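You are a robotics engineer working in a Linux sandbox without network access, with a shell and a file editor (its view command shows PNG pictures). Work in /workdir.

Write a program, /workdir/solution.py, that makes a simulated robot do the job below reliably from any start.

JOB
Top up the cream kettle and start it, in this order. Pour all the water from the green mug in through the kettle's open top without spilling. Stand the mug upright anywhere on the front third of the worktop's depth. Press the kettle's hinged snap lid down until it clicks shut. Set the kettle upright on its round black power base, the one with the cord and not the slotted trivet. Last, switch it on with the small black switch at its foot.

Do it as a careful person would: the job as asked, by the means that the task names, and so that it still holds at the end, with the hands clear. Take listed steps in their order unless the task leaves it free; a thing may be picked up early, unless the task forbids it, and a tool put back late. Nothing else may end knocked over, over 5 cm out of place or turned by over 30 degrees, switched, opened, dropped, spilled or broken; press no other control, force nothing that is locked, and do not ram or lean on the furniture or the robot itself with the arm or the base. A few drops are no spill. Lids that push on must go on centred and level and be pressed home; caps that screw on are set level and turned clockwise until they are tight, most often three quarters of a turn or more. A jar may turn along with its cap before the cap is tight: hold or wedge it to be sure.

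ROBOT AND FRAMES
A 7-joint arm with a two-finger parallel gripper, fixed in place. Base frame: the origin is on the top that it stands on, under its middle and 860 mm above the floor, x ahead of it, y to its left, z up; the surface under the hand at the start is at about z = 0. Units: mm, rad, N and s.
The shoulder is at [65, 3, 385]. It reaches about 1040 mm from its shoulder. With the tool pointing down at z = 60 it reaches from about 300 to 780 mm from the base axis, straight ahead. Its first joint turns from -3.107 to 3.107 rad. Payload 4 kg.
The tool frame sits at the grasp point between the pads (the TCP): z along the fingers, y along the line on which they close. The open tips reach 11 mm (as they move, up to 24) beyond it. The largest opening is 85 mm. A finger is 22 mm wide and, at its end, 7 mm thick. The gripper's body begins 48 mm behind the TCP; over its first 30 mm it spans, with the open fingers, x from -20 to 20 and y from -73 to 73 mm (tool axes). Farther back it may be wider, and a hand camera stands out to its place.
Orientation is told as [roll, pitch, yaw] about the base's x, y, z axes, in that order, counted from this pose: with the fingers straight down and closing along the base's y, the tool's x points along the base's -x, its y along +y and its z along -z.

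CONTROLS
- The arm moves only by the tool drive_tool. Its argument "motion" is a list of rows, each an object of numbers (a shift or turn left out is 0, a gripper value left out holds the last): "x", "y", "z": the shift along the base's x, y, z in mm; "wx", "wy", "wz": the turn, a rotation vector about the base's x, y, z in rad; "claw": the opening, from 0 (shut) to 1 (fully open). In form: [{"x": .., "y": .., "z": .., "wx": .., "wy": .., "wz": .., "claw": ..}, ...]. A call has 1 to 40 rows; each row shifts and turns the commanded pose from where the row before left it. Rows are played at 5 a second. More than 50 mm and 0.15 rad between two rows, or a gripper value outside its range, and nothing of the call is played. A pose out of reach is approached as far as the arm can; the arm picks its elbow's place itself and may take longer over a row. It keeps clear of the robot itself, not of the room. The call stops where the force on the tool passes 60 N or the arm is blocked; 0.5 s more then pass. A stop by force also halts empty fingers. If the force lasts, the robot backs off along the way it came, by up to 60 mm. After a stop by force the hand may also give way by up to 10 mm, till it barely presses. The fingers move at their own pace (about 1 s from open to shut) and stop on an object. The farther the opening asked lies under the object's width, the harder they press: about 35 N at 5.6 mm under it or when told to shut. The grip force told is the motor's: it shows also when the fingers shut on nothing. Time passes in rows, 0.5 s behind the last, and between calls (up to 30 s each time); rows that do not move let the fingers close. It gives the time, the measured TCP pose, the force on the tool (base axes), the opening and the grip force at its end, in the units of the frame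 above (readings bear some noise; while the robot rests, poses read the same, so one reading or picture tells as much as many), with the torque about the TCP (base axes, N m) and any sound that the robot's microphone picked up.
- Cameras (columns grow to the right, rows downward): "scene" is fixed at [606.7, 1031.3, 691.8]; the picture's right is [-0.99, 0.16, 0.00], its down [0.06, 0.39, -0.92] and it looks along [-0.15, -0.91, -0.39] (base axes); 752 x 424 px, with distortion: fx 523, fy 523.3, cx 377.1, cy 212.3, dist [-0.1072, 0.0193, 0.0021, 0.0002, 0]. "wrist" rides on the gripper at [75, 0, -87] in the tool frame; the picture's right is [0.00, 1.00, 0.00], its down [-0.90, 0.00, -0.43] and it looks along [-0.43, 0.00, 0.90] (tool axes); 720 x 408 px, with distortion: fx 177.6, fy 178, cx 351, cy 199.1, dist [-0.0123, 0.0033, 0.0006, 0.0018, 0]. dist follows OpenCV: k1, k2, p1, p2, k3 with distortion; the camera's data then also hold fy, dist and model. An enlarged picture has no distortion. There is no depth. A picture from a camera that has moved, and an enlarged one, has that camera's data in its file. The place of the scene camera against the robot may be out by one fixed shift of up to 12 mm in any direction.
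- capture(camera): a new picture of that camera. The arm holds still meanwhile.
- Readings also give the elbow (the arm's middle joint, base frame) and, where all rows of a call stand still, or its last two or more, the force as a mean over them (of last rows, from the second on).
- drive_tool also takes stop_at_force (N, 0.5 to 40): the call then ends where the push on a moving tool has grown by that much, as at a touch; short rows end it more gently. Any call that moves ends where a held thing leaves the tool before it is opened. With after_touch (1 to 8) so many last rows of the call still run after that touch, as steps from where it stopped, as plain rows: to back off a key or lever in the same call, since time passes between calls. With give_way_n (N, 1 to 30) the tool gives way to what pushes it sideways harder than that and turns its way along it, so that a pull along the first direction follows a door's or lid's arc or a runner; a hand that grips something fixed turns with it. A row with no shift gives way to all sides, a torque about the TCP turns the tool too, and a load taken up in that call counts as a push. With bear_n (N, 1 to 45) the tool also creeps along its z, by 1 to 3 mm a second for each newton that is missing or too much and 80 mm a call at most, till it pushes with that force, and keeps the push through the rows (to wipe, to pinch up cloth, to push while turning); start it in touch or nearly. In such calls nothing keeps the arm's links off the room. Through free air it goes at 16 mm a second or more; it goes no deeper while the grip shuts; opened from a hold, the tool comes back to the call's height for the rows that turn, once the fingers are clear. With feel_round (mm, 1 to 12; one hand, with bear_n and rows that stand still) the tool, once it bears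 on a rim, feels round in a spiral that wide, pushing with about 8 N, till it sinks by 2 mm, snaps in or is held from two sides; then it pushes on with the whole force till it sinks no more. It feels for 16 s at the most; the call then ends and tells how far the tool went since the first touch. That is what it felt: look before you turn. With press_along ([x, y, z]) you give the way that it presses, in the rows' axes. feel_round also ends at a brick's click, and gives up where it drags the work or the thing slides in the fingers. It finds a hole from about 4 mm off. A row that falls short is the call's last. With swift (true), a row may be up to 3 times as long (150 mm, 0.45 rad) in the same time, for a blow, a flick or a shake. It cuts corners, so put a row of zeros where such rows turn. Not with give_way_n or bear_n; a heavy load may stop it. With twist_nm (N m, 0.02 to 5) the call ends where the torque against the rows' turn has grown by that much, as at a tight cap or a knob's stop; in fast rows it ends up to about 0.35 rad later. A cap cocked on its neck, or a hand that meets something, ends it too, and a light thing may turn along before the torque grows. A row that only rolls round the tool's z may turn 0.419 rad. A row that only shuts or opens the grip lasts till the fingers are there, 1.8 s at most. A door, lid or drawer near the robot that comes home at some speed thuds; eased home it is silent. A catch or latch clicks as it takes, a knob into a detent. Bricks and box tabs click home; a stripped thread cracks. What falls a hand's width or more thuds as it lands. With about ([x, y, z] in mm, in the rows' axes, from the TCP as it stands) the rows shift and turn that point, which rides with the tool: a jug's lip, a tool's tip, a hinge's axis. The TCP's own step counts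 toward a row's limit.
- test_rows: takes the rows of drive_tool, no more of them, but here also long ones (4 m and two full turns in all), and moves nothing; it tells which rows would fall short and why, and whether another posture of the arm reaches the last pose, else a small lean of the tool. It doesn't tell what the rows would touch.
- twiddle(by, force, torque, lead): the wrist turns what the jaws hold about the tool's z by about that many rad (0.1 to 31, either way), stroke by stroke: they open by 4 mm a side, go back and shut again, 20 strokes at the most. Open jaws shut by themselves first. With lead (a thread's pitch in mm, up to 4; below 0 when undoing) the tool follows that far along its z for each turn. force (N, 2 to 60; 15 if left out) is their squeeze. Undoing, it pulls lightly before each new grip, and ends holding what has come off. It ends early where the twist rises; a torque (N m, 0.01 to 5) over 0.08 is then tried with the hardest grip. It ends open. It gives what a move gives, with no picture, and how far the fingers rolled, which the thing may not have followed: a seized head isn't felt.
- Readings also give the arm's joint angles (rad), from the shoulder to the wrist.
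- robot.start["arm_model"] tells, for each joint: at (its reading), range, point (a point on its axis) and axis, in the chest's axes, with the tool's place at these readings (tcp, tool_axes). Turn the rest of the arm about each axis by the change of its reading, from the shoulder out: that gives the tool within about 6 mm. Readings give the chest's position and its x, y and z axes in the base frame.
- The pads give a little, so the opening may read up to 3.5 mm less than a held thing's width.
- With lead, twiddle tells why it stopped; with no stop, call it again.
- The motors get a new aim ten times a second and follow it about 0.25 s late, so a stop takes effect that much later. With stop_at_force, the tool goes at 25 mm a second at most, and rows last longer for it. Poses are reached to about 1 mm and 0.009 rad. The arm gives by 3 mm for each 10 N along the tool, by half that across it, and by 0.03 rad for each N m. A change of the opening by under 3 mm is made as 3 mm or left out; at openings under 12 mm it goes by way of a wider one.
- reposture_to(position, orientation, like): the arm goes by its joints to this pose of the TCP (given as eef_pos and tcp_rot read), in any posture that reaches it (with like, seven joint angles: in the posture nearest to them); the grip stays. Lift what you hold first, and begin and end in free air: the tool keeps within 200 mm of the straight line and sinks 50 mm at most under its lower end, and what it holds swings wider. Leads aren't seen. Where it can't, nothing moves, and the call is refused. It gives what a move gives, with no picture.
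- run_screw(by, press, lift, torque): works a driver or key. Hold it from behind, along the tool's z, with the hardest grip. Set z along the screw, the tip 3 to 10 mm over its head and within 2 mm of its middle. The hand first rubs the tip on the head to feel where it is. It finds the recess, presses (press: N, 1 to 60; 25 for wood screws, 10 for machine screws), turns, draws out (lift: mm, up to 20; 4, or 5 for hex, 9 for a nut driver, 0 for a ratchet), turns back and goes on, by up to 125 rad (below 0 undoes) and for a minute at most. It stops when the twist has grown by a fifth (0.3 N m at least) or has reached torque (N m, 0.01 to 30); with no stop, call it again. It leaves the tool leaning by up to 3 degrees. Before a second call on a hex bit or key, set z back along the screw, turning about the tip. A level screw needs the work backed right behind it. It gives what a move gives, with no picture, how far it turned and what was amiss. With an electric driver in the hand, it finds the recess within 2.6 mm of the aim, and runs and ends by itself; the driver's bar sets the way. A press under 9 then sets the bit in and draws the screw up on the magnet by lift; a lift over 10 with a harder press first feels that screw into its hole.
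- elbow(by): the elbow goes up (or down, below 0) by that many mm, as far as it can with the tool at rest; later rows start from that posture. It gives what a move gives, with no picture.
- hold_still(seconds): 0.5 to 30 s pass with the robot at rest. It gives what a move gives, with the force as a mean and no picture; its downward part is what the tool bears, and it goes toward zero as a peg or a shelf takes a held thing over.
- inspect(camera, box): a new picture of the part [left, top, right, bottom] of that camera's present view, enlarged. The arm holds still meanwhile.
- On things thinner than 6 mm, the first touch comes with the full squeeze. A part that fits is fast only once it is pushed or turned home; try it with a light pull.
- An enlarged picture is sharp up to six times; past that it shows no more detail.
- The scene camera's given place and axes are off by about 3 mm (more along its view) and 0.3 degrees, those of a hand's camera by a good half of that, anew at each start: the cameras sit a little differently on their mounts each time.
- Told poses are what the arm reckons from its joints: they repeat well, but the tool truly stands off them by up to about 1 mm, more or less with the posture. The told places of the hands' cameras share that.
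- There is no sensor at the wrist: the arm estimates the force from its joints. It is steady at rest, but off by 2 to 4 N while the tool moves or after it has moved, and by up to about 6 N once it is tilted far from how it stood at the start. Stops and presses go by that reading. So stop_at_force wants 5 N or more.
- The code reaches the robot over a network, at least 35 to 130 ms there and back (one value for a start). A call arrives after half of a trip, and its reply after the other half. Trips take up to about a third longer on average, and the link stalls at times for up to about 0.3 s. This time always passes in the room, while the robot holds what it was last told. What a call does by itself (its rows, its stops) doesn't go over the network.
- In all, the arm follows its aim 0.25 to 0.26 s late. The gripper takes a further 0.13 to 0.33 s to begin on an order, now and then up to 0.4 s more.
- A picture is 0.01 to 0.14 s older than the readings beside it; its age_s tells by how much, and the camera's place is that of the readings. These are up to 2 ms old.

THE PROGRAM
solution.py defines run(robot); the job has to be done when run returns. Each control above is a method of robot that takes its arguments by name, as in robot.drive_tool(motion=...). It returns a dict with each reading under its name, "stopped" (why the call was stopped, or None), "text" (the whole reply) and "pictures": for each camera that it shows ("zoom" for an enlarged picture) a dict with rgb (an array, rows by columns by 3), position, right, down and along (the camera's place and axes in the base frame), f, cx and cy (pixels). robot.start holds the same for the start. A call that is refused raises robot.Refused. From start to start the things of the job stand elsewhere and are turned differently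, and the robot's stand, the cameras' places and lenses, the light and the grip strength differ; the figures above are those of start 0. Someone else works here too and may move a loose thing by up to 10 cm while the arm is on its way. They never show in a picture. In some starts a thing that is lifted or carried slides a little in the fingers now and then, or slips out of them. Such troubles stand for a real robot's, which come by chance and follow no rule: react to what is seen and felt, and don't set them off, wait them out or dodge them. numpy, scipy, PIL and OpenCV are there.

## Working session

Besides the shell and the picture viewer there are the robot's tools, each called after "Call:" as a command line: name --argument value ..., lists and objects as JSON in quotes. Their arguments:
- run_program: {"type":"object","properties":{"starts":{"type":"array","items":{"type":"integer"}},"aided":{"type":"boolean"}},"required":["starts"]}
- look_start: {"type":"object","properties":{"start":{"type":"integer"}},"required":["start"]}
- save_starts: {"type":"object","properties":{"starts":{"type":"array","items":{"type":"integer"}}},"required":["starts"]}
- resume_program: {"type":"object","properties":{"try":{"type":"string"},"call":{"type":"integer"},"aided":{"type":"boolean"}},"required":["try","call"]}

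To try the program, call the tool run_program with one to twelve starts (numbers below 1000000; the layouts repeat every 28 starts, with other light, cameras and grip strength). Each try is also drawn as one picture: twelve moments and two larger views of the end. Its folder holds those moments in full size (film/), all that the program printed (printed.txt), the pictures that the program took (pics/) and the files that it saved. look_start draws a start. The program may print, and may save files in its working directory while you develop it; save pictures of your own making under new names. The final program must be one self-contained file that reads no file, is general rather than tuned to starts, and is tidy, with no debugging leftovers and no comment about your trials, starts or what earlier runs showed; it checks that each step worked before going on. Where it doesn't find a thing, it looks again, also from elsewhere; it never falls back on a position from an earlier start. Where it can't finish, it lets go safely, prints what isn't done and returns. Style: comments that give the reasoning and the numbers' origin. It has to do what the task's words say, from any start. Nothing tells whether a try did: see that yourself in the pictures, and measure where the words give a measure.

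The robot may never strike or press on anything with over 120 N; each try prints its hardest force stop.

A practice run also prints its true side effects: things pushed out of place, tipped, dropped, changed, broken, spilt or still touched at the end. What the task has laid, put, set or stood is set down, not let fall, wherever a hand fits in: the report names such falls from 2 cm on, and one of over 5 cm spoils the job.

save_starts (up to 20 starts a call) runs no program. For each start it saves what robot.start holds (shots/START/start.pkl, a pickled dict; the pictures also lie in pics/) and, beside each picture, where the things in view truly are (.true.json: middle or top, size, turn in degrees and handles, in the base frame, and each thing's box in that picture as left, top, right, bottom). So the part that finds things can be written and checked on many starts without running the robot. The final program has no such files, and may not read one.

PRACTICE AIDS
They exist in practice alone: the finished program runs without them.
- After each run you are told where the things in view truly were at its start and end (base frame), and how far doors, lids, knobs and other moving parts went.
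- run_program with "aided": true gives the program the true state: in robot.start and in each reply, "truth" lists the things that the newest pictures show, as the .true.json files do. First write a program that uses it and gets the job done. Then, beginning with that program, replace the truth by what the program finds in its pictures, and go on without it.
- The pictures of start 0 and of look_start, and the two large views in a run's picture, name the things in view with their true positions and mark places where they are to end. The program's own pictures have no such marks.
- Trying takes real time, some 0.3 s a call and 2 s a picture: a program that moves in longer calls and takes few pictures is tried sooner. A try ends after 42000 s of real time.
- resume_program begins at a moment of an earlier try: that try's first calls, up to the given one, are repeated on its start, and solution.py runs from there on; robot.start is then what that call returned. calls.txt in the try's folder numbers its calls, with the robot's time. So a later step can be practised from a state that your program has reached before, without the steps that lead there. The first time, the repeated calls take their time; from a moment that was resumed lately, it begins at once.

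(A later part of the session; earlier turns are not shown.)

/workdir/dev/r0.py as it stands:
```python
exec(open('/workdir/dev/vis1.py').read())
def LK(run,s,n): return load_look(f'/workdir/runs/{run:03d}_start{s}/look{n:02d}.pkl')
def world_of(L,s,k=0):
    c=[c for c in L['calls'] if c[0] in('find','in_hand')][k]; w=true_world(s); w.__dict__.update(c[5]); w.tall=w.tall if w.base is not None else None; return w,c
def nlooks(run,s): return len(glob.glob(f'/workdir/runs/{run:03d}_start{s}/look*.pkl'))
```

```bash
cd /workdir && cat src/f_models.py src/g_eyes.py
```

```text
# ---------------------------------------------------------------- how the things look
# A mesh is a stack of four-cornered faces, each with the colour that it shows. Unlike the
# shapes above, which are rounded up, the meshes follow the outlines as closely as they can.

GREEN, CREAM, DARK, PALE, VAGUE, NOTHING = range(6)  # what is vague shines and has no sure edge
Mesh = namedtuple("Mesh", "faces colours")


def joined(*meshes):
    return Mesh(*(np.concatenate(part) for part in zip(*meshes)))


def placed(frame, mesh):
    return Mesh(carried(frame, mesh.faces), mesh.colours)


def skin(rings, colour):
    """Faces between rings of points, cut so short that nearer ones can be drawn over farther."""
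    rings = np.concatenate([np.linspace(a, b, 1 + int(np.linalg.norm(a - b, axis=1).max() / 18), False)
                            for a, b in zip(rings, rings[1:])] + [rings[-1][None]])
    beside = np.roll(rings, -1, 1)
    faces = np.stack([rings[:-1], beside[:-1], beside[1:], rings[1:]], 2).reshape(-1, 4, 3)
    return Mesh(faces, np.full(len(faces), colour))


def lathe(profile, colour, count=36, middle=(0, 0, 0)):
    """A round shape from its (radius, height) pairs, told from the outside's bottom up."""
    return skin([ring(radius, z, count, middle) for radius, z in profile], colour)


def tube(line, thick, wide, colour):
    """A bar along a line in the x-z plane, with half its thickness and half its width."""
    frames = aimed(line, np.gradient(line, axis=0), EY)
    return skin(carried(frames, ring(1, 0, 12) * [wide, thick, 0]), colour)


def block(low, high, colour):
    outline = np.array([[0, 0, 0], [1, 0, 0], [1, 1, 0], [0, 1, 0.0]])
    shut = outline * [0, 1, 0] + 0.5 * EX
    return skin(low + np.array([shut, outline, outline + UP, shut + UP]) * np.subtract(high, low), colour)


@cache
def kettle_mesh(lid):
    cover = lathe([(0, 192), (52, 192), (52, 197), (59, 197), (59, 200.5), (40, 204.5), (0, 208)], DARK)
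    cover.faces[..., 0] = np.maximum(cover.faces[..., 0], -42)
    knob = lathe([(5.5, 207), (5.5, 217), (12, 219), (12, 224.5), (8, 226.5), (0, 226.5)], DARK, 12, KNOB * EX)
    switch = joined(block([98, -12.7, 18], [126, 12.7, 24], DARK), block([76, -4, 19], [100, 4, 24], DARK))
    return joined(lathe([(0, 0), (79, 0), (77, 15)], DARK),  # foot
                  lathe([(77.5, 15), (60, 194)], CREAM),  # body
                  lathe([(59.7, 194), (59.7, 195.7), (56.7, 195.7)], PALE),  # steel rim
                  lathe([(56.7, 195.7), (60, 110), (0, 110)], DARK),  # inside
                  lathe([(12, 160), (26, 197), (0, 197)], VAGUE, 12, -53 * EX),  # steel spout
                  block([57.7, -13.4, 197], [63.7, 13.4, 203], DARK),  # hinge
                  tube(KETTLE_HANDLE, 11.2, 11.4, DARK), placed(switch_frame(), switch),
                  placed(lid_frame(lid), joined(cover, knob)))


MUG_MESH = joined(lathe([(0, 0), (36.5, 0), (37.2, 6), (40.5, 94), (37.5, 95.4)], GREEN),
                  lathe([(37.5, 95.4), (35.3, 94), (35.3, 9)], PALE),
                  lathe([(35.3, 9), (0, 9)], DARK), tube(MUG_HANDLE, 5.1, 7.1, GREEN))
BASE_MESH = lathe([(90.5, 0), (90.5, 20), (85.6, 23.5), (80, BASE_SEAT), (0, BASE_SEAT)], DARK)


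def mesh_of(name, lid):
    return {"mug": MUG_MESH, "base": BASE_MESH}.get(name) or kettle_mesh(lid)
# ---------------------------------------------------------------- seeing

STEPS = np.arange(-24, 25)  # places across an outline at which the picture's edges are rated
# About a third of what a true edge of each colour rates; a model that wants an edge where
# there is none loses that much.
CHANCE = np.array([0.25, 0.2, 0.25, 0.12])
Outline = namedtuple("Outline", "points across colours length")
# A match's evidence is the sum of its outlines' ratings, its quality their mean.
Match = namedtuple("Match", "pose shift evidence quality lengths")
NO_MATCH = Match(None, None, -np.inf, 0, None)


def colour_maps(rgb, white):
    """How green, how cream and how dark each pixel is against the worktop's colour. The
    mug has 0.4 more green than it, the kettle 0.08 less blue; wood is redder than either."""
    r, g, b = np.moveaxis(cv2.GaussianBlur((rgb / white).astype(np.float32), (0, 0), 0.6), -1, 0)
    light = (r + 2 * g + b) / 4
    green = (g - np.maximum(r, b)) / (g + 0.15) / 0.25
    cream = (np.minimum(r + 0.02, g) - b - 3 * np.maximum(r - g, 0)) / (g + 0.1) / 0.07
    cream = (np.clip(cv2.GaussianBlur(cream, (0, 0), 1), 0, 1) * np.clip(4 * light - 1.2, 0, 1)
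             * np.clip(1.5 - 3 * green, 0, 1))
    return np.dstack([np.clip(green, 0, 1), cream, np.clip(1.2 - light, 0, 1.2)])


def rated(fall, colours):
    """How well edges suit an outline, from the fall of the colour maps across them: by the
    fall in its own colour, and less by any change, since gloss can hide the colour."""
    own = np.einsum("ijk,ik->ij", fall, np.eye(4, 3, dtype=np.float32)[colours])
    change = np.hypot(fall[..., GREEN], fall[..., DARK])
    return 0.65 * own / np.hypot(own, 0.25) + 0.35 * change / np.hypot(change, 0.15) - CHANCE[colours, None]


class Picture:
    def __init__(self, data, white):
        self.rgb, self.maps = data["rgb"], colour_maps(data["rgb"], white)
        self.eye = self.told = np.array(data["position"])
        self.axes = np.array([data["right"], data["down"], data["along"]]).T
        self.f, self.middle = np.array([data["f"], data["fy"]]), np.array([data["cx"], data["cy"]])
        self.dist, self.size = data["dist"], np.array(self.rgb.shape[1::-1])
        self.robot = self.cover = np.full(self.size[::-1], FAR, np.float32)

    def light(self):
        return np.log(self.rgb.mean(2, np.float32) + 8)

    def distorted(self, xy):
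        k1, k2, p1, p2, k3 = self.dist
        r2 = (xy ** 2).sum(-1, keepdims=True)
        return xy * (1 + r2 * (k1 + r2 * (k2 + r2 * k3)) + 2 * (xy @ [p2, p1])[..., None]) + r2 * [p2, p1]

    def project(self, points):
        """Pixels; what is behind the camera or far beside the picture lands just outside it."""
        p = (points - self.eye) @ self.axes
        xy = p[..., :2] / np.maximum(p[..., 2:], 1e-3)
        beside = np.abs(xy * self.f / (0.8 * self.size))
        xy /= np.maximum(np.maximum(beside[..., :1], beside[..., 1:]), 1)
        return self.distorted(xy) * self.f + self.middle

    def rays(self, pixels):
        xy = seen = (pixels - self.middle) / self.f
        for _ in range(5):
            xy = xy + seen - self.distorted(xy)
        return unit(xy @ self.axes.T[:2] + self.axes[:, 2])

    def far(self, points):
        return np.linalg.norm(points - self.eye, axis=-1)

    def scale(self, points):
        """Pixels to the mm at these points."""
        return self.f[0] / max(np.median((points - self.eye) @ self.axes[:, 2]), 50)

    def read(self, image, pixels, far):
        """An image's values at a table of pixels, and whether what is that far away shows there."""
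        values, cover = (cv2.remap(layer, pixels.astype(np.float32), None, cv2.INTER_LINEAR)
                         for layer in (image, self.cover))
        return values, cover > far

    def read_at(self, image, points):
        return self.read(image, self.project(points), self.far(points))

    def draw(self, faces, colours, corner=0, zoom=1, size=None):
        """The distance and the colour of the nearest face at each pixel of a part of the picture."""
        toward = faces.mean(1) - self.eye
        outward = np.cross(faces[:, 2] - faces[:, 0], faces[:, 3] - faces[:, 1])
        shown = ((toward * outward).sum(1) < 0) & ((faces - self.eye) @ self.axes[:, 2] > 5).all(1)
        far, colours = np.linalg.norm(toward[shown], axis=1), colours[shown]
        corners = np.rint((self.project(faces[shown]) - corner) * zoom * 16).astype(np.int32)
        canvas = np.full((*(self.size if size is None else size)[::-1], 2), [FAR, NOTHING], np.float32)
        for i in np.argsort(-far):
            cv2.fillConvexPoly(canvas, corners[i], (far[i], float(colours[i])), shift=4)
        return canvas[..., 0], canvas[..., 1]

    def hide(self, parts):
        """Notes which pixels the robot's balls cover, and from what distance on."""
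        discs = carried(aimed(parts[:, :3], self.eye - parts[:, :3], self.axes[:, 1] + 0.01),
                        times(parts[:, 3:], ring(1.05, 0, 10)))
        self.robot = self.cover = cv2.erode(self.draw(discs, np.zeros(len(parts)))[0], np.ones((5, 5)))

    def outline(self, mesh, most=600):
        """Points on the borders of a mesh's colours, the directions from inside to outside in
        the picture, and how many pixels of border each point stands for."""
        pixels = np.clip(self.project(mesh.faces[::3, 0]), 0, self.size)
        corner, size = pixels.min(0) - 8, np.ptp(pixels, axis=0) + 16
        zoom = max(most / 3 / size.max(), 1)
        far, colour = self.draw(*mesh, corner, zoom, (size * zoom).astype(int))
        far, sure = cv2.erode(far, None), cv2.dilate(np.uint8(colour == VAGUE), None) == 0
        found = []
        for c in (GREEN, CREAM, DARK, PALE):
            mask = np.uint8(colour == c)
            y, x = np.nonzero((mask > cv2.erode(mask, None)) & sure)
            soft = cv2.GaussianBlur(np.float32(mask), (0, 0), 1.2)
            found.append(np.column_stack([x, y, far[y, x], np.full(len(x), c)] + [
                -cv2.Sobel(soft, -1, *d)[y, x] for d in ((1, 0), (0, 1))]))
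        found = np.vstack(found)
        found = found[np.hypot(found[:, 4], found[:, 5]) > 0.6]
        every = 1 + len(found) // most
        pixels, far, colours, across = np.split(found[::every], [2, 3, 4], 1)
        return Outline(self.eye + far * self.rays(pixels / zoom + corner), unit(across),
                       colours[:, 0].astype(int), every / zoom)

    def ratings(self, outline, step):
        """The ratings at places across an outline, `step` pixels apart, and the length that shows."""
        pixels = self.project(outline.points)[:, None] + times(STEPS * step, outline.across[:, None])
        maps, free = self.read(self.maps, pixels, self.far(outline.points)[:, None])
        blur, free = max(1.5, 0.9 / step), ndimage.minimum_filter1d(free, 5)
        shown = free[:, -STEPS[0]]
        ratings = rated(-2.5 * blur * ndimage.gaussian_filter1d(maps, blur, 1, 1), outline.colours)
        return ratings * free * shown[:, None] * outline.length, shown.sum() * outline.length

    def scan(self, mesh, guesses, shifts):
        """The evidence for each of some poses close together, moved by each of the shifts."""
        blur = np.clip(4 * self.scale(place_of(guesses) + 80 * UP), 1.2, 5)
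        soft = cv2.GaussianBlur(self.maps, (0, 0), blur)
        falls = np.dstack([cv2.Sobel(soft, -1, *d, scale=-2.5 * blur / 8) for d in ((1, 0), (0, 1))])
        evidence = np.zeros((len(guesses), len(shifts)))
        for i, guess in enumerate(guesses):
            outline = self.outline(placed(guess, mesh), 160)
            if len(outline.points):
                fall, free = self.read_at(falls, outline.points[:, None] + shifts)
                fall = (outline.across[:, None, None].astype(np.float32) @ fall.reshape(*free.shape, 2, 3))[:, :, 0]
                evidence[i] = (rated(fall, outline.colours) * free).sum(0) * outline.length
        return evidence


def nudged(frame, by):
    return frame @ pose(by[..., :3], turned(by[..., 3:6]))


def fit(pictures, mesh, guess, spread, reaches):
    """Moves a mesh so that its outlines lie on the pictures' edges. `spread` tells how far
    it is likely to be off (three shifts, three turns) and how far the last picture's camera
    is. Each round looks `reach` mm to either side of the outlines, takes their motion as
    linear, and climbs by drawing samples ever closer around the best ones."""
    off, home, spread = np.zeros(9), pictures[-1].eye, np.array(spread)
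    units = np.array([1, 1, 1, 0.014, 0.014, 0.014, 1, 1, 1])  # each moves an outline about 1 mm
    for reach in reaches:
        pictures[-1].eye, frame = home + off[6:], nudged(guess, off)
        slopes, ratings, lengths = [np.zeros((1, 9))], [np.zeros((1, len(STEPS)))], np.zeros(len(pictures))
        for i, picture in enumerate(pictures):
            outline = picture.outline(placed(frame, mesh))
            if len(outline.points):
                moved = carried(nudged(guess, off + np.diag(units)) @ inverse(frame), outline.points)
                moved[6:] -= np.eye(3)[:, None] * (picture is pictures[-1])
                step = max(reach * picture.scale(outline.points) / 16, 0.3)
                motion = picture.project(moved) - picture.project(outline.points)
                rating, lengths[i] = picture.ratings(outline, step)
                slopes.append((motion * outline.across).sum(-1).T / step)
                ratings.append(rating)
        slopes, ratings = np.vstack(slopes), np.vstack(ratings)
        rows = np.arange(len(slopes)) * len(STEPS)
        best, scatter = np.zeros(9), np.diag(np.minimum(spread / units, reach / 2))
        for blur in (4, 3, 2, 1, 0.5, 0.5):
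            tries = best + RANDOM.normal(size=(300, 9)) @ scatter
            at = np.clip(np.rint(tries @ slopes.T).astype(int) - STEPS[0], 0, len(STEPS) - 1) + rows
            evidence = ndimage.gaussian_filter1d(ratings, blur).ravel()[at].sum(1)
            evidence -= 2 * (((off + tries * units) / (spread + 1e-9)) ** 2).sum(1)
            top = tries[np.argsort(-evidence)[:30]]
            best = top.mean(0)
            scatter = np.linalg.qr((top - best) / np.sqrt(30) * 1.25, "r")
        off += best * units
    pictures[-1].eye = home
    return Match(nudged(guess, off), home + off[6:] - pictures[-1].told, evidence.max(),
                 evidence.max() / max(lengths.sum(), 100), lengths)


def best_of(matches):
    return max([NO_MATCH, *matches], key=lambda match: match.evidence)


def robot_balls(hand):
    """The hand, the arm's links and the stand's post and plate, as far as they hide things."""
    fingers = hand_balls(np.clip(hand.width, 0, FULL_OPENING))
    joints = hand.arm.forward(hand.q)[1][[1, 1, 3, 5]] * [[1, 1, 0], [1, 1, 1], [1, 1, 1], [1, 1, 1]]
    return np.vstack([np.column_stack([carried(hand.tool, fingers[:, :3]), fingers[:, 3]]),
                      balls(np.linspace(joints[:-1], joints[1:], 12), 60),
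                      balls(np.linspace([-62, 175, 100], [-62, 175, 900], 24), 45),
                      balls(choices(range(-80, 110, 26), range(-105, 205, 28), [80]).T, 28)])


def darkening(picture, frames, ends, across):
    """For each frame and each of many lines side by side, how surely a picture turns darker
    across that line. `across` holds the lines' offsets, in even steps."""
    lines = np.linspace(*ends, 30)[:, None] + across
    light, free = (values.reshape(-1, *lines.shape[:2])
                   for values in picture.read_at(picture.light(), carried(frames, lines.reshape(-1, 3))))
    fall = -ndimage.gaussian_filter1d(light, 1.5, 2, 1) / np.linalg.norm(across[1] - across[0])
    return (np.tanh(30 * fall) * ndimage.minimum_filter1d(free, 9, 2)).mean(1)


def square(half, step, z=0):
    side = np.arange(-half, half + 1, step)
    return choices(side, side, [z]).T


FLOOR, TOP_THICKNESS = -860.0, 30.0
# An outline that lies on its thing rates 0.2 to 0.5 on average, one on other things 0.1.
GOOD, FAIR = 0.25, 0.14
TILE = 128  # the worktop is searched in squares so small that a thing looks alike all over each
# The inner faces of the open pads, where they show on average.
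PADS = joined(*[block([-11, y - 0.2, -26], [11, y + 0.2, 11], DARK) for y in (-44, 44)])


class Eyes:
    """Finds things in a pair of pictures. Neither camera is quite where it is told to be:
    the wrist's is placed by the fingers that it sees, the scene's by things that both see."""

    def __init__(self, robot, hand):
        self.robot, self.hand = robot, hand
        self.whites, self.pictures, self.overviews = [128, 128], [], []
        self.mounts, self.shift = [], np.zeros(3)

    def look(self):
        wrist, scene = self.pictures = [Picture(self.robot.capture(camera=camera)["pictures"][camera], white)
                                        for camera, white in zip(("wrist", "scene"), self.whites)]
        tool = self.hand.tool
        if self.hand.width > FULL_OPENING - 1:
            pads = fit([wrist], PADS, tool, [3, 3, 3, 0, 0, 0, 0, 0, 0], (6, 3, 1.5))
            if pads.quality > GOOD:
                self.mounts.append(-place_of(inverse(tool) @ pads.pose))
        wrist.eye = wrist.told + tool[:3, :3] @ np.median(self.mounts or [np.zeros(3)], 0)
        scene.eye = scene.told + self.shift
        for picture in self.pictures:
            picture.hide(robot_balls(self.hand))

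    def room(self, room):
        """The room's frame by the dark floor beside the worktop's front edge and at the side
        wall's foot, and by the gap at the worktop's end, in all overviews from the wrist."""
        self.overviews.append(self.pictures[0])
        # Without a guess: the arm faces roughly along the worktop, with the wall just in reach.
        rounds = [(75, 330, 8), (3, 45, 1.5)] if room is None else [(3, 45, 1.5)]
        room = pose([800, 100, 0]) if room is None else room
        for turn, reach, step in rounds:
            frames = upright((0, 0, 0), np.linspace(-turn, turn, 61) * DEG) @ room
            offsets, front, side = np.arange(-reach, reach, step), 0, 0
            for picture in self.overviews:
                z = -TOP_THICKNESS * (carried(inverse(room), picture.eye[None])[0, 1] > 0)
                front += darkening(picture, frames, [[-650, 0, z], [-100, 0, z]], times(offsets, EY))
                side += (darkening(picture, frames, [[0, -700, 0], [0, -10, 0]], times(offsets, EX)) / 2
                         - darkening(picture, frames, [[0, 150, FLOOR], [0, 1100, FLOOR]], times(offsets, EX)))
            i = np.argmax(front.max(1) + side.max(1))
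            room = frames[i] @ pose([offsets[side[i].argmax()], offsets[front[i].argmax()], 0])
        self.score = np.array([front[i].max(), side[i].max()]) / len(self.overviews)
        if min(front[i].max(), side[i].max()) < 0.25:  # a line in full view gives 0.6 to 1
            return None
        # The brighter half of the front third is bare worktop, which stands for white.
        spots = carried(room, choices(range(-640, -30, 20), range(-230, -20, 20), [0]).T)
        for i, picture in enumerate(self.pictures):
            colours, free = picture.read_at(picture.rgb, spots[None])
            if free.sum() > 30:
                light = colours[free].sum(1)
                self.whites[i] = np.median(colours[free][light >= np.median(light)], 0)
        return room

    def mind_others(self, name, world):
        """Lets the mug and the kettle hide what is behind them."""
        others = [placed(getattr(world, other), mesh_of(other, world.lid)) for other in ("mug", "kettle")
                  if other != name and getattr(world, other) is not None]
        for picture in self.pictures:
            picture.cover = picture.robot
            if others:
                picture.cover = np.minimum(picture.robot, cv2.erode(picture.draw(*joined(*others))[0], None))

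    def scanned(self, mesh, place, yaws, shifts):
        """The best evidence among these turns at these shifts from a place, and that pose."""
        evidence = sum(picture.scan(mesh, upright(place, yaws), shifts) for picture in self.pictures)
        turn, shift = np.unravel_index(evidence.argmax(), evidence.shape)
        return evidence.max(), upright(place + shifts[shift], yaws[turn])

    def search(self, name, world, tiles):
        """The best match in the squares round these places, by a coarse scan, then a fine one."""
        mesh, turns = mesh_of(name, world.lid), np.arange(0, 1 if name == "base" else 360) * DEG
        coarse = [self.scanned(mesh, tile, turns[::45], square(TILE / 2, 8)) for tile in tiles]
        coarse.sort(key=lambda pair: -pair[0])
        fine = [self.scanned(mesh, place_of(guess), turns[::10], square(18, 6))[1] for _, guess in coarse[:3]]
        matches = [self.refined(name, world, guess) for guess in fine]
        return best_of(match for match in matches if name != "base" or self.plain_black(match.pose))

    def plain_black(self, disc):
        """The base has a seventh of the worktop's brightness all over; the trivet is grey,
        and striped by its slots. The wrist's picture is the sharper one."""
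        for picture in self.pictures:
            maps, free = picture.read_at(picture.maps, carried(disc, square(44, 4, BASE_SEAT))[None])
            if free.mean() > 0.3:
                return np.percentile(maps[free][:, DARK], 10) > 0.9
        return False

    def refined(self, name, world, guess, reaches=(16, 8, 4)):
        on_base = (name == "kettle" and world.base is not None
                   and np.hypot(*place_of(inverse(world.base) @ guess)[:2]) < BASE_RADIUS)
        return fit(self.pictures, mesh_of(name, world.lid), at_height(guess, BASE_SEAT * on_base),
                   [10, 10, 0, 0, 0, 0.1 * (name != "base"), 5, 5, 5], reaches)

    def find(self, name, world):
        """Measures a standing thing; if it is not where it was, searches outward from there.
        Gives its pose or None, and the lid's angle."""
        self.mind_others(name, world)
        known = getattr(world, name)
        lids = (world.lid, LID_OPEN + LID_AJAR - world.lid) if name == "kettle" and world.lid else (world.lid,)

        def with_lids(guess):
            return [(self.refined(name, world.but(lid=lid), guess), lid) for lid in lids if guess is not None]

        tiles = carried(world.room, choices(np.arange(-80, -800, -TILE), np.arange(-70, -700, -TILE), [0]).T)
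        likely = (place_of(known) if known is not None
                  else carried(world.room, np.array([[-300, -600 if name == "base" else 100, 0]]))[0])
        tiles = tiles[np.argsort(np.linalg.norm(tiles - likely, axis=1))]
        found = [(NO_MATCH, world.lid)] + with_lids(known)
        for some in np.split(tiles, [8, 18]):
            if best_of(match for match, _ in found).quality < GOOD:
                found += with_lids(self.search(name, world, some).pose)
        match, lid = max(found, key=lambda pair: pair[0].evidence)
        self.match = match
        if match.quality < FAIR:
            return None, world.lid
        if match.quality > GOOD and match.lengths.min() > 200:
            self.shift = match.shift
        return match.pose, lid

    def watch(self, name, world):
        """The new pose of a thing that is clearly no longer where it stood, else the old one."""
        self.mind_others(name, world)
        known = getattr(world, name)
        still = self.match = fit(self.pictures, mesh_of(name, world.lid), known, [2, 2, 0, 0, 0, 0.02, 3, 3, 3], (4,))
        if still.quality > GOOD or still.lengths.sum() < 100:
            return known
        other = best_of([self.search(name, world, place_of(known) + square(TILE / 2, TILE)),
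                         self.refined(name, world, known)])
        self.other = other
        return other.pose if other.quality > FAIR and other.evidence > 1.4 * max(still.evidence, 0) + 60 else known

    def in_hand(self, name, world):
        """The pose of the held thing, which may have slid down and tipped about the pads.
        The kettle may also have swung round its handle."""
        self.mind_others(name, world)
        thing, swings = getattr(world, name), name == "kettle"
        pads = pose(place_of(self.hand.tool), thing[:3, :3])
        hold = inverse(pads) @ thing
        mesh, spread = placed(hold, mesh_of(name, world.lid)), [3, 3, 6, 0.1, 0.1, 0.15 * swings, 3, 3, 3]
        best = fit(self.pictures, mesh, pads, spread, (12, 6, 3))
        for _ in range(3):
            if best.quality < GOOD:
                guesses = nudged(pads, RANDOM.normal(size=(12, 6)) * [3, 3, 12, 0.1, 0.1, 0.35 * swings] - 10 * np.eye(6)[2])
                rough = best_of([best] + [fit(self.pictures, mesh, guess, spread, (20, 8)) for guess in guesses])
                best = fit(self.pictures, mesh, rough.pose, spread, (6, 3))
        self.match = best
        return best.pose @ hold if best.quality > FAIR else None

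    def cord(self, world):
        """Where a cord that runs across the base to the plug comes over the far rim, or None.
        From above, it is a thin line a tenth lighter or darker than the smooth seat."""
        middle = place_of(world.base) + (BASE_RIM + 3) * UP
        frames = upright(middle, bearing(world.plug() - middle) + np.arange(-50, 51, 2) * DEG)
        grid = square(72, 2).reshape(73, 73, 3)
        inside, picture, best = np.linalg.norm(grid, axis=-1) < 60, self.pictures[0], (0.08, None)
        self.score = 0
        for frame in frames:
            light, free = picture.read_at(picture.light(), carried(frame, grid))
            light = ndimage.uniform_filter1d(light, 9, 0)
            left, right = light - np.roll(light, 3, 1), light - np.roll(light, -3, 1)
            ridge = np.minimum(np.abs(left), np.abs(right)) * (left * right > 0) * free * inside
            ridge = np.minimum(ridge, 0.15).sum(0) / np.maximum(inside.sum(0), 44)
            self.score = max(self.score, ridge.max())
            if ridge.max() > best[0]:
                aside = grid[0, ridge.argmax(), 1]
                best = ridge.max(), carried(frame, np.array([[-np.sqrt(BASE_RADIUS ** 2 - aside ** 2), aside, 0]]))[0]
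        return best[1]

    def tall(self, world, pictures):
        """A function that tells how far points are, sideways, from tall things near the base.
        A spot is low if a picture shows the board's wood, or the grey of worktop or trivet,
        through it at the height at which the food is widest."""
        half, cell = 330, 3
        middle, count = place_of(world.base), 2 * half // cell + 1
        spots = square(half, cell, CLUTTER / 2).reshape(count, count, 3)
        low = np.hypot(spots[..., 0], spots[..., 1]) < BASE_RADIUS + 13
        for picture in pictures:
            colours, free = picture.read_at(cv2.blur(picture.rgb / self.whites[0], (3, 3)), middle + spots)
            r, g, b = np.moveaxis(colours, -1, 0)
            wood = (b < 0.74 * r) & (b < 0.9 * g) & (r > 1.1 * g)
            grey = (g > 0.22) & (np.ptp(colours, axis=-1) < 0.03 + 0.05 * g)
            bare = ndimage.binary_closing(free & (wood | grey))
            low |= ndimage.binary_opening(bare, iterations=7)  # without the glints on the food
        # Peeling 15 mm off the rest removes the cord and shadows; 12 mm more are put back on.
        core = cell * ndimage.distance_transform_edt(~low) > 15
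        side = cell * (ndimage.distance_transform_edt(~core) - ndimage.distance_transform_edt(core)) - 15 - 12

        def distance(p):
            off = (p - middle)[..., :2]
            inside = ndimage.map_coordinates(side, np.moveaxis(off + half, -1, 0) / cell, order=1)
            return np.minimum(inside, half - np.linalg.norm(off, axis=-1))

        return distance
```

```bash
cd /workdir && cat dev/x_common.py dev/log.py; cat dev/t9.py; cat dev/t27.py
```

```text
# ======== dev only
import os,re,sys,pickle,time,json
sys.path.insert(0,'/workdir/dev'); import truth as TR
np.set_printoptions(precision=2,suppress=True,linewidth=170)
START=int(re.search(r'start(\d+)',os.getcwd()).group(1))
def true_pose(t,off):
    y=t['yaw']*DEG; p=np.array(t['centre'])-off*heading(y); p[2]=0; return upright(p,y)
def true_world(s):
    T=TR.things(s); c,U,V=TR.roomT(s); w=World()
    w.room=upright(c+8*U+9*V,np.arctan2(U[1],U[0])); w.mug=true_pose(T['mug'],19); w.kettle=true_pose(T['kettle'],31.33)
    b=np.array(T['kettle base']['top']); b[2]=0; w.base=upright(b,0)
    def tall(p):
        P=carried(inverse(w.room),p)*[1,1,0]
        d=np.minimum(to_line(P,np.array([[-330,-462,0],[-258,-453,0.]]))-47,to_line(P,np.array([[-330,-348,0],[-278,-358,0.]]))-47)
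        d=np.minimum(d,np.minimum(to_line(P,np.array([[-410,-482,0],[-330,-462,0.]])),to_line(P,np.array([[-430,-320,0],[-330,-348,0.]])))-30)
        d=np.minimum(d,to_line(P,np.array([[-500,-450,0],[-505,-335,0.]]))-40)
        return np.minimum(d,300-np.abs(p-place_of(w.base))[...,:2].max(-1))
    w.tall=tall
    return w
def hp(t):
    z=t[:3,2]; return round(np.arctan2(z[1],z[0])/DEG),round(-np.arcsin(z[2])/DEG)
class Spy:
    """robot wrapper that keeps the truth and logs"""
    def __init__(s,r,verbose=True):
        s.r=r; s.start=dict(r.start); s.Refused=r.Refused; s.T={}; s.n=0; s.v=verbose; s.last={}; s.f=open('spy.txt','w')
        if 'arm_model' not in s.start:
            st=pickle.load(open(f'/workdir/shots/{START%28}/start.pkl','rb')); s.start['arm_model']=st['arm_model']
        s.upd(r.start)
    def upd(s,r):
        ch=[]
        for t in r.get('truth',[]):
            if t['name']=='mug' and t['centre'][2]==628: continue
            if t['name'] not in ('mug','kettle','kettle lid','kettle switch','kettle base') or t['name']=='kettle base' and 'top' not in t: continue
            v=[t.get(k) for k in ('centre','top','yaw','tilt','now') if k in t]
            if t['name'] in('kettle lid','kettle switch'): v=round(t['now'])
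            if s.last.get(t['name'],v)!=v: ch.append((t['name'].replace('kettle ',''),v))
            s.last[t['name']]=v; s.T[t['name']]=t
        return ch
    def __getattr__(s,name):
        f=getattr(s.r,name)
        def g(**k):
            r=f(**k); s.n+=1; ch=s.upd(r)
            if s.v and ('eef_pos' in r and (name!='reposture_to' or r['stopped']) or ch):
                print(' ',s.n,sys._getframe(3).f_code.co_name[:9],name[:5],*([r['time_s'],np.round(r['eef_pos']).astype(int),'F',np.round(r['wrist_force']).astype(int),'w',r['grip_width'],round(r['finger_force']),(r['stopped'] or '')[:60],r.get('heard','')] if 'eef_pos' in r else []),str(ch).replace('.0,',',').replace('.0]',']').replace("'",'') if ch else '',flush=True,file=s.f)
            return r
        return g
exec(open('/workdir/dev/tru.py').read())
def packed(p):
    p=dict(p); p['rgb']=cv2.imencode('.png',np.ascontiguousarray(p['rgb']))[1]; return p
class Tap:
    def __init__(s,r): s.r=r; s.got={}
    def capture(s,camera): s.got[camera]=s.r.capture(camera=camera); return s.got[camera]
_Eyes=Eyes
class Eyes(_Eyes):
    def __init__(s,robot,hand): s.spy=robot; super().__init__(Tap(robot),hand); s.n=0; s.W=true_world(START); s.T={}
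    def say(s,*a): print('   ',*a,file=s.spy.f,flush=True)
    def look(s):
        super().look(); g=s.robot.got; s.T=merged(g['wrist'],g['scene']); s.n+=1; h=s.hand
        s.rec=dict(pics={c:packed(g[c]['pictures'][c]) for c in g},tool=h.tool,q=h.q,width=h.width,T=s.T,calls=[],call=s.spy.n,by=[f.name for f in __import__('traceback').extract_stack()[-5:-1]],state=dict(whites=list(s.whites),mounts=list(s.mounts),shift=s.shift))
        s.log(); s.say('LOOK',s.n,'call',s.spy.n,'>'.join(s.rec['by'][-3:]))
    def log(s,*c):
        if c: s.rec['calls'].append(c)
        pickle.dump(s.rec,open(f'look{s.n:02d}.pkl','wb'))
    def told(s,kind,name,w,p,t0,*x):
        g=getattr(w,name); t=truth_pose(s.T,name,g if kind=='in_hand' else None); m=s.match
        s.log(kind if kind!='watch' else 'find',name,g,w.lid,p,{k:v for k,v in w.__dict__.items() if k!='tall'},t)
        f=lambda a,b:'-' if a is None or b is None else '%s %s'%(gap_between(a,b)[0].round().astype(int),(gap_between(a,b)[1]/DEG).round().astype(int))
        if kind!='watch' or p is not g or m.quality<.1 and m.lengths.sum()>100 or t is not None and np.linalg.norm(place_of(t)-place_of(p))>8:
            s.say(kind,name,'at',None if p is None else place_of(p).round().astype(int),'chg',f(g,p),'ERR',f(t,p),'q %.2f'%m.quality,None if m.lengths is None else m.lengths.round().astype(int),'%.1fs'%(time.process_time()-t0),*x)
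    def room(s,g):
        r=super().room(g); s.log('room',g,r); s.say('room',None if r is None else np.r_[place_of(inverse(s.W.room)@r)[:2],wrapped(yaw_of(r)-yaw_of(s.W.room))/DEG].round(1)); return r
    def find(s,name,w):
        t=time.process_time(); p,lid=super().find(name,w); s.told('find',name,w,p,t,'lid %.0f'%(lid/DEG)); return p,lid
    def watch(s,name,w):
        t=time.process_time(); p=super().watch(name,w); s.told('watch',name,w,p,t); return p
    def in_hand(s,name,w):
        t=time.process_time(); p=super().in_hand(name,w); s.told('in_hand',name,w,p,t,'tilt',None if p is None else round(tilt_of(p)/DEG)); return p
_plan=best_way
def best_way(arm,world,ways,*a,**k):
    t=time.process_time(); p=_plan(arm,world,ways,*a,**k); print('    plan',sys._getframe(1).f_code.co_name,sys._getframe(2).f_code.co_name,p and '%.2f'%p.cost,'%.1fs'%(time.process_time()-t),file=SPY.f); return p
_Trouble=Trouble
class Trouble(_Trouble):
    def __init__(s,m): super().__init__(m); print('    TROUBLE',m,file=SPY.f,flush=True)
_run=run
def run(robot):
    global SPY
    SPY=Spy(robot); t=time.time()
    try: _run(SPY)
    finally: print('calls',SPY.n,'real %.0f cpu %.0f'%(time.time()-t,time.process_time())); SPY.f.close()
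exec(open('/workdir/dev/load.py').read())
jit=int(sys.argv[1])
def jiggle(w,name,rng):
    for k in range(100):
        a=rng.uniform(0,7); t=upright(place_of(getattr(w,name))+rng.uniform(40,100)*heading(a),yaw_of(getattr(w,name))+rng.uniform(-.4,.4))
        parts=MUG_BALLS if name=='mug' else KETTLE_BALLS
        if least_gap(lambda p:w.distance(p,(name,'top')),t,parts)>15 and (inverse(w.room)@t)[1,3]<-45: setattr(w,name,t); return
def stage(arm,w,name,ways,limit):
    class J:
        world=w; log=[]
        class hand: q=np.array([2.082, -0.436, 1.248, 1.442, 0.428, 1.824, 2.388])
        def shift(s,name,g,sh):
            d=gap_between(getattr(w,name),g); setattr(w,name,g); s.log.append('shift %.0fmm %.0fdeg c%.1f'%(np.linalg.norm(d[0]),d[1][2]/DEG,sh.cost))
    j=J(); j.arm=arm
    try: p=Job.make_ready(j,name,ways,limit)
    except Trouble: p=None
    return ' + '.join(j.log) or '-',p
def end(arm,p):
    q=p.posture
    for t in np.concatenate(p.paths): q=arm.solve(q,t,4)[0]
    return q
WED=float(__import__('os').environ.get('WED',15))*DEG; holds=wedged(WRENCH_GRIPS,WED); ONLY=__import__('os').environ.get('ONLY','')
for s in map(int,sys.argv[2:]):
    arm=Arm(start(s)); w=true_world(s); t=time.time(); o=[s]
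    if jit: rng=np.random.default_rng(s+100*jit); jiggle(w,'mug',rng); jiggle(w,'kettle',rng)
    if ONLY=='k':
        sp,c=front_spots(w,w.kettle,380); c=c+np.abs(np.linalg.norm(sp,axis=1)-320)/1000+10*(np.linalg.norm(sp,axis=1)<260); w.mug=upright(sp[np.argmin(c)],yaw_of(w.room)-1.5)
    else:
      how,p=stage(arm,w,'mug',lambda w:pour_ways(w,w.mug),1.9); o+=['MUG',how]
      if p:
        g=inverse(w.mug)@p.paths[1][-1]; o+=['%.2f'%p.cost,hp(g),'x%d'%round((p.paths[-1][2]@inverse(g))[2,3]-223)]
        q=p.posture
        for T in np.concatenate(p.paths[:4]): q=arm.solve(q,T,4)[0]
        d=best_way(arm,w,down_ways(w,'mug',p.paths[3][-1]@inverse(g),g,g,False),posture=q); o+=['down',d and '%.2f'%d.cost]
        if d: w.mug=d.paths[-1][0]@inverse(g)
      else: o+=['NONE']
      o+=['%.0fs'%(time.time()-t)]; t=time.time()
      p=best_way(arm,w,lid_ways(w)); o+=['| lid',p and '%.2f'%p.cost]; w.lid=LID_AJAR
      p=best_way(arm,w,lid_ways(w)); o+=[p and '%.2f'%p.cost]
    w.lid=0
    if ONLY=='m': print(*o,flush=True); continue
    yc=base_yaw_costs(arm,w); o+=['| yaws',int(np.isfinite(yc).sum())]
    how,p=stage(arm,w,'kettle',lambda w:kettle_ways(w,yc,w.kettle,WRENCH_GRIPS,holds,LEAN),1.1); o+=['KET',how]
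    if p:
        g=inverse(w.kettle)@p.paths[1][-1]; w.kettle=p.paths[-1][0]@inverse(g)
        q=p.posture; st=0
        for k,T in enumerate(np.concatenate(p.paths[:5])): q=arm.solve(q,T,4)[0]; st=max(st,(k>2)*arm.strain(q,15,place_of(T@inverse(wedged(g,WED)))+60*UP))
        o+=['st %.1f'%(36*st)]; o+=['%.2f'%p.cost,hp(g),'yaw',round(wrapped(yaw_of(w.kettle)-yaw_of(w.room))/DEG)]
        p=best_way(arm,w,switch_ways(w)); o+=['| sw',p and '%.2f'%p.cost]
    else: o+=['NONE']
    print(*o,'%.0fs'%(time.time()-t),flush=True)
exec(open('/workdir/dev/r0.py').read())
def state(run,s,n):
    arm=Arm(start(s%28)); ps=[]
    for k in range(1,n+1):
        L=LK(run,s,k)
        if 'find_base' in L['by']:
            c=[c for c in L['calls'] if c[1]=='base'][0]
            E=Eyes(FakeRobot(),None); E.__dict__.update(L['state']); E.mounts=list(E.mounts); eyes_on(E,L,arm); ps.append(E.pictures[0]); wb=World(); wb.__dict__.update(c[5]); wb.base=c[4]; Eb=E
        if L['by'][-2]=='come_to': kc=[c for c in L['calls'] if c[1]=='kettle'][0][4]
    c=[c for c in L['calls'] if c[0]=='in_hand'][0]; w=World(); w.__dict__.update(c[5]); w.tall=Eb.tall(wb,ps[-2:]); w.kettle=kc
    return arm,w,L,c[4]
if __name__=='__main__':
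    run,s,n=map(int,sys.argv[1:4])
    arm,w,L,thing=state(run,s,n); hold=inverse(thing)@L['tool']; print('q',L['q'],'hold',place_of(hold),hp(hold),'thing',place_of(thing),yaw_of(thing)/DEG,tilt_of(thing)/DEG)
    grip=WRENCH_GRIPS[np.argmin(np.linalg.norm(WRENCH_GRIPS[:,:3,2]-hold[:3,2],axis=1))]
    yc=base_yaw_costs(arm,w); print('yaws',(BASE_YAWS[np.isfinite(yc)]/DEG).round())
    cost,f=kettle_ways(w,yc,thing,grip[None],hold[None],float(sys.argv[4])*DEG,True)
    i=np.nonzero(np.isfinite(cost))[0]; legs=f(i); print(len(i))
    for k,leg in enumerate(legs):
        h=least_gap(lambda p:w.distance(p,leg.touch),leg.path,hand_balls(leg.opening)); print(k,'reach',arm.in_reach(leg.path).all(1).astype(int),'\n hand',h.min(1).round())
        if leg.load:
            parts,held,touch=leg.load
            print(' load',least_gap(lambda p:w.distance(p,touch),leg.path@np.broadcast_to(held,(len(i),4,4))[:,None],parts).min(1).round())
    r=spare_room(arm,w,legs,.5); print('room',r.round())
    ok=np.nonzero(r>0)[0]
    for j in ok:
        path=np.concatenate([l.path for l in legs],1)[j]; q=L['q']; Q=[]
        for p in path:
            q,fine=arm.solve(q,p,4); Q.append(q)
        Q=np.array(Q); print(j,round(yaw_of(legs[2].path[j,0]@inverse(hold))/DEG),'spare',arm.spare_angle(Q).min().round(2),'clear',arm.clearance(Q,w).round(),'strain',arm.strain(Q[:15],15,place_of(path[:15]@inverse(hold)@pose(60*UP))).max().round(2))
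```

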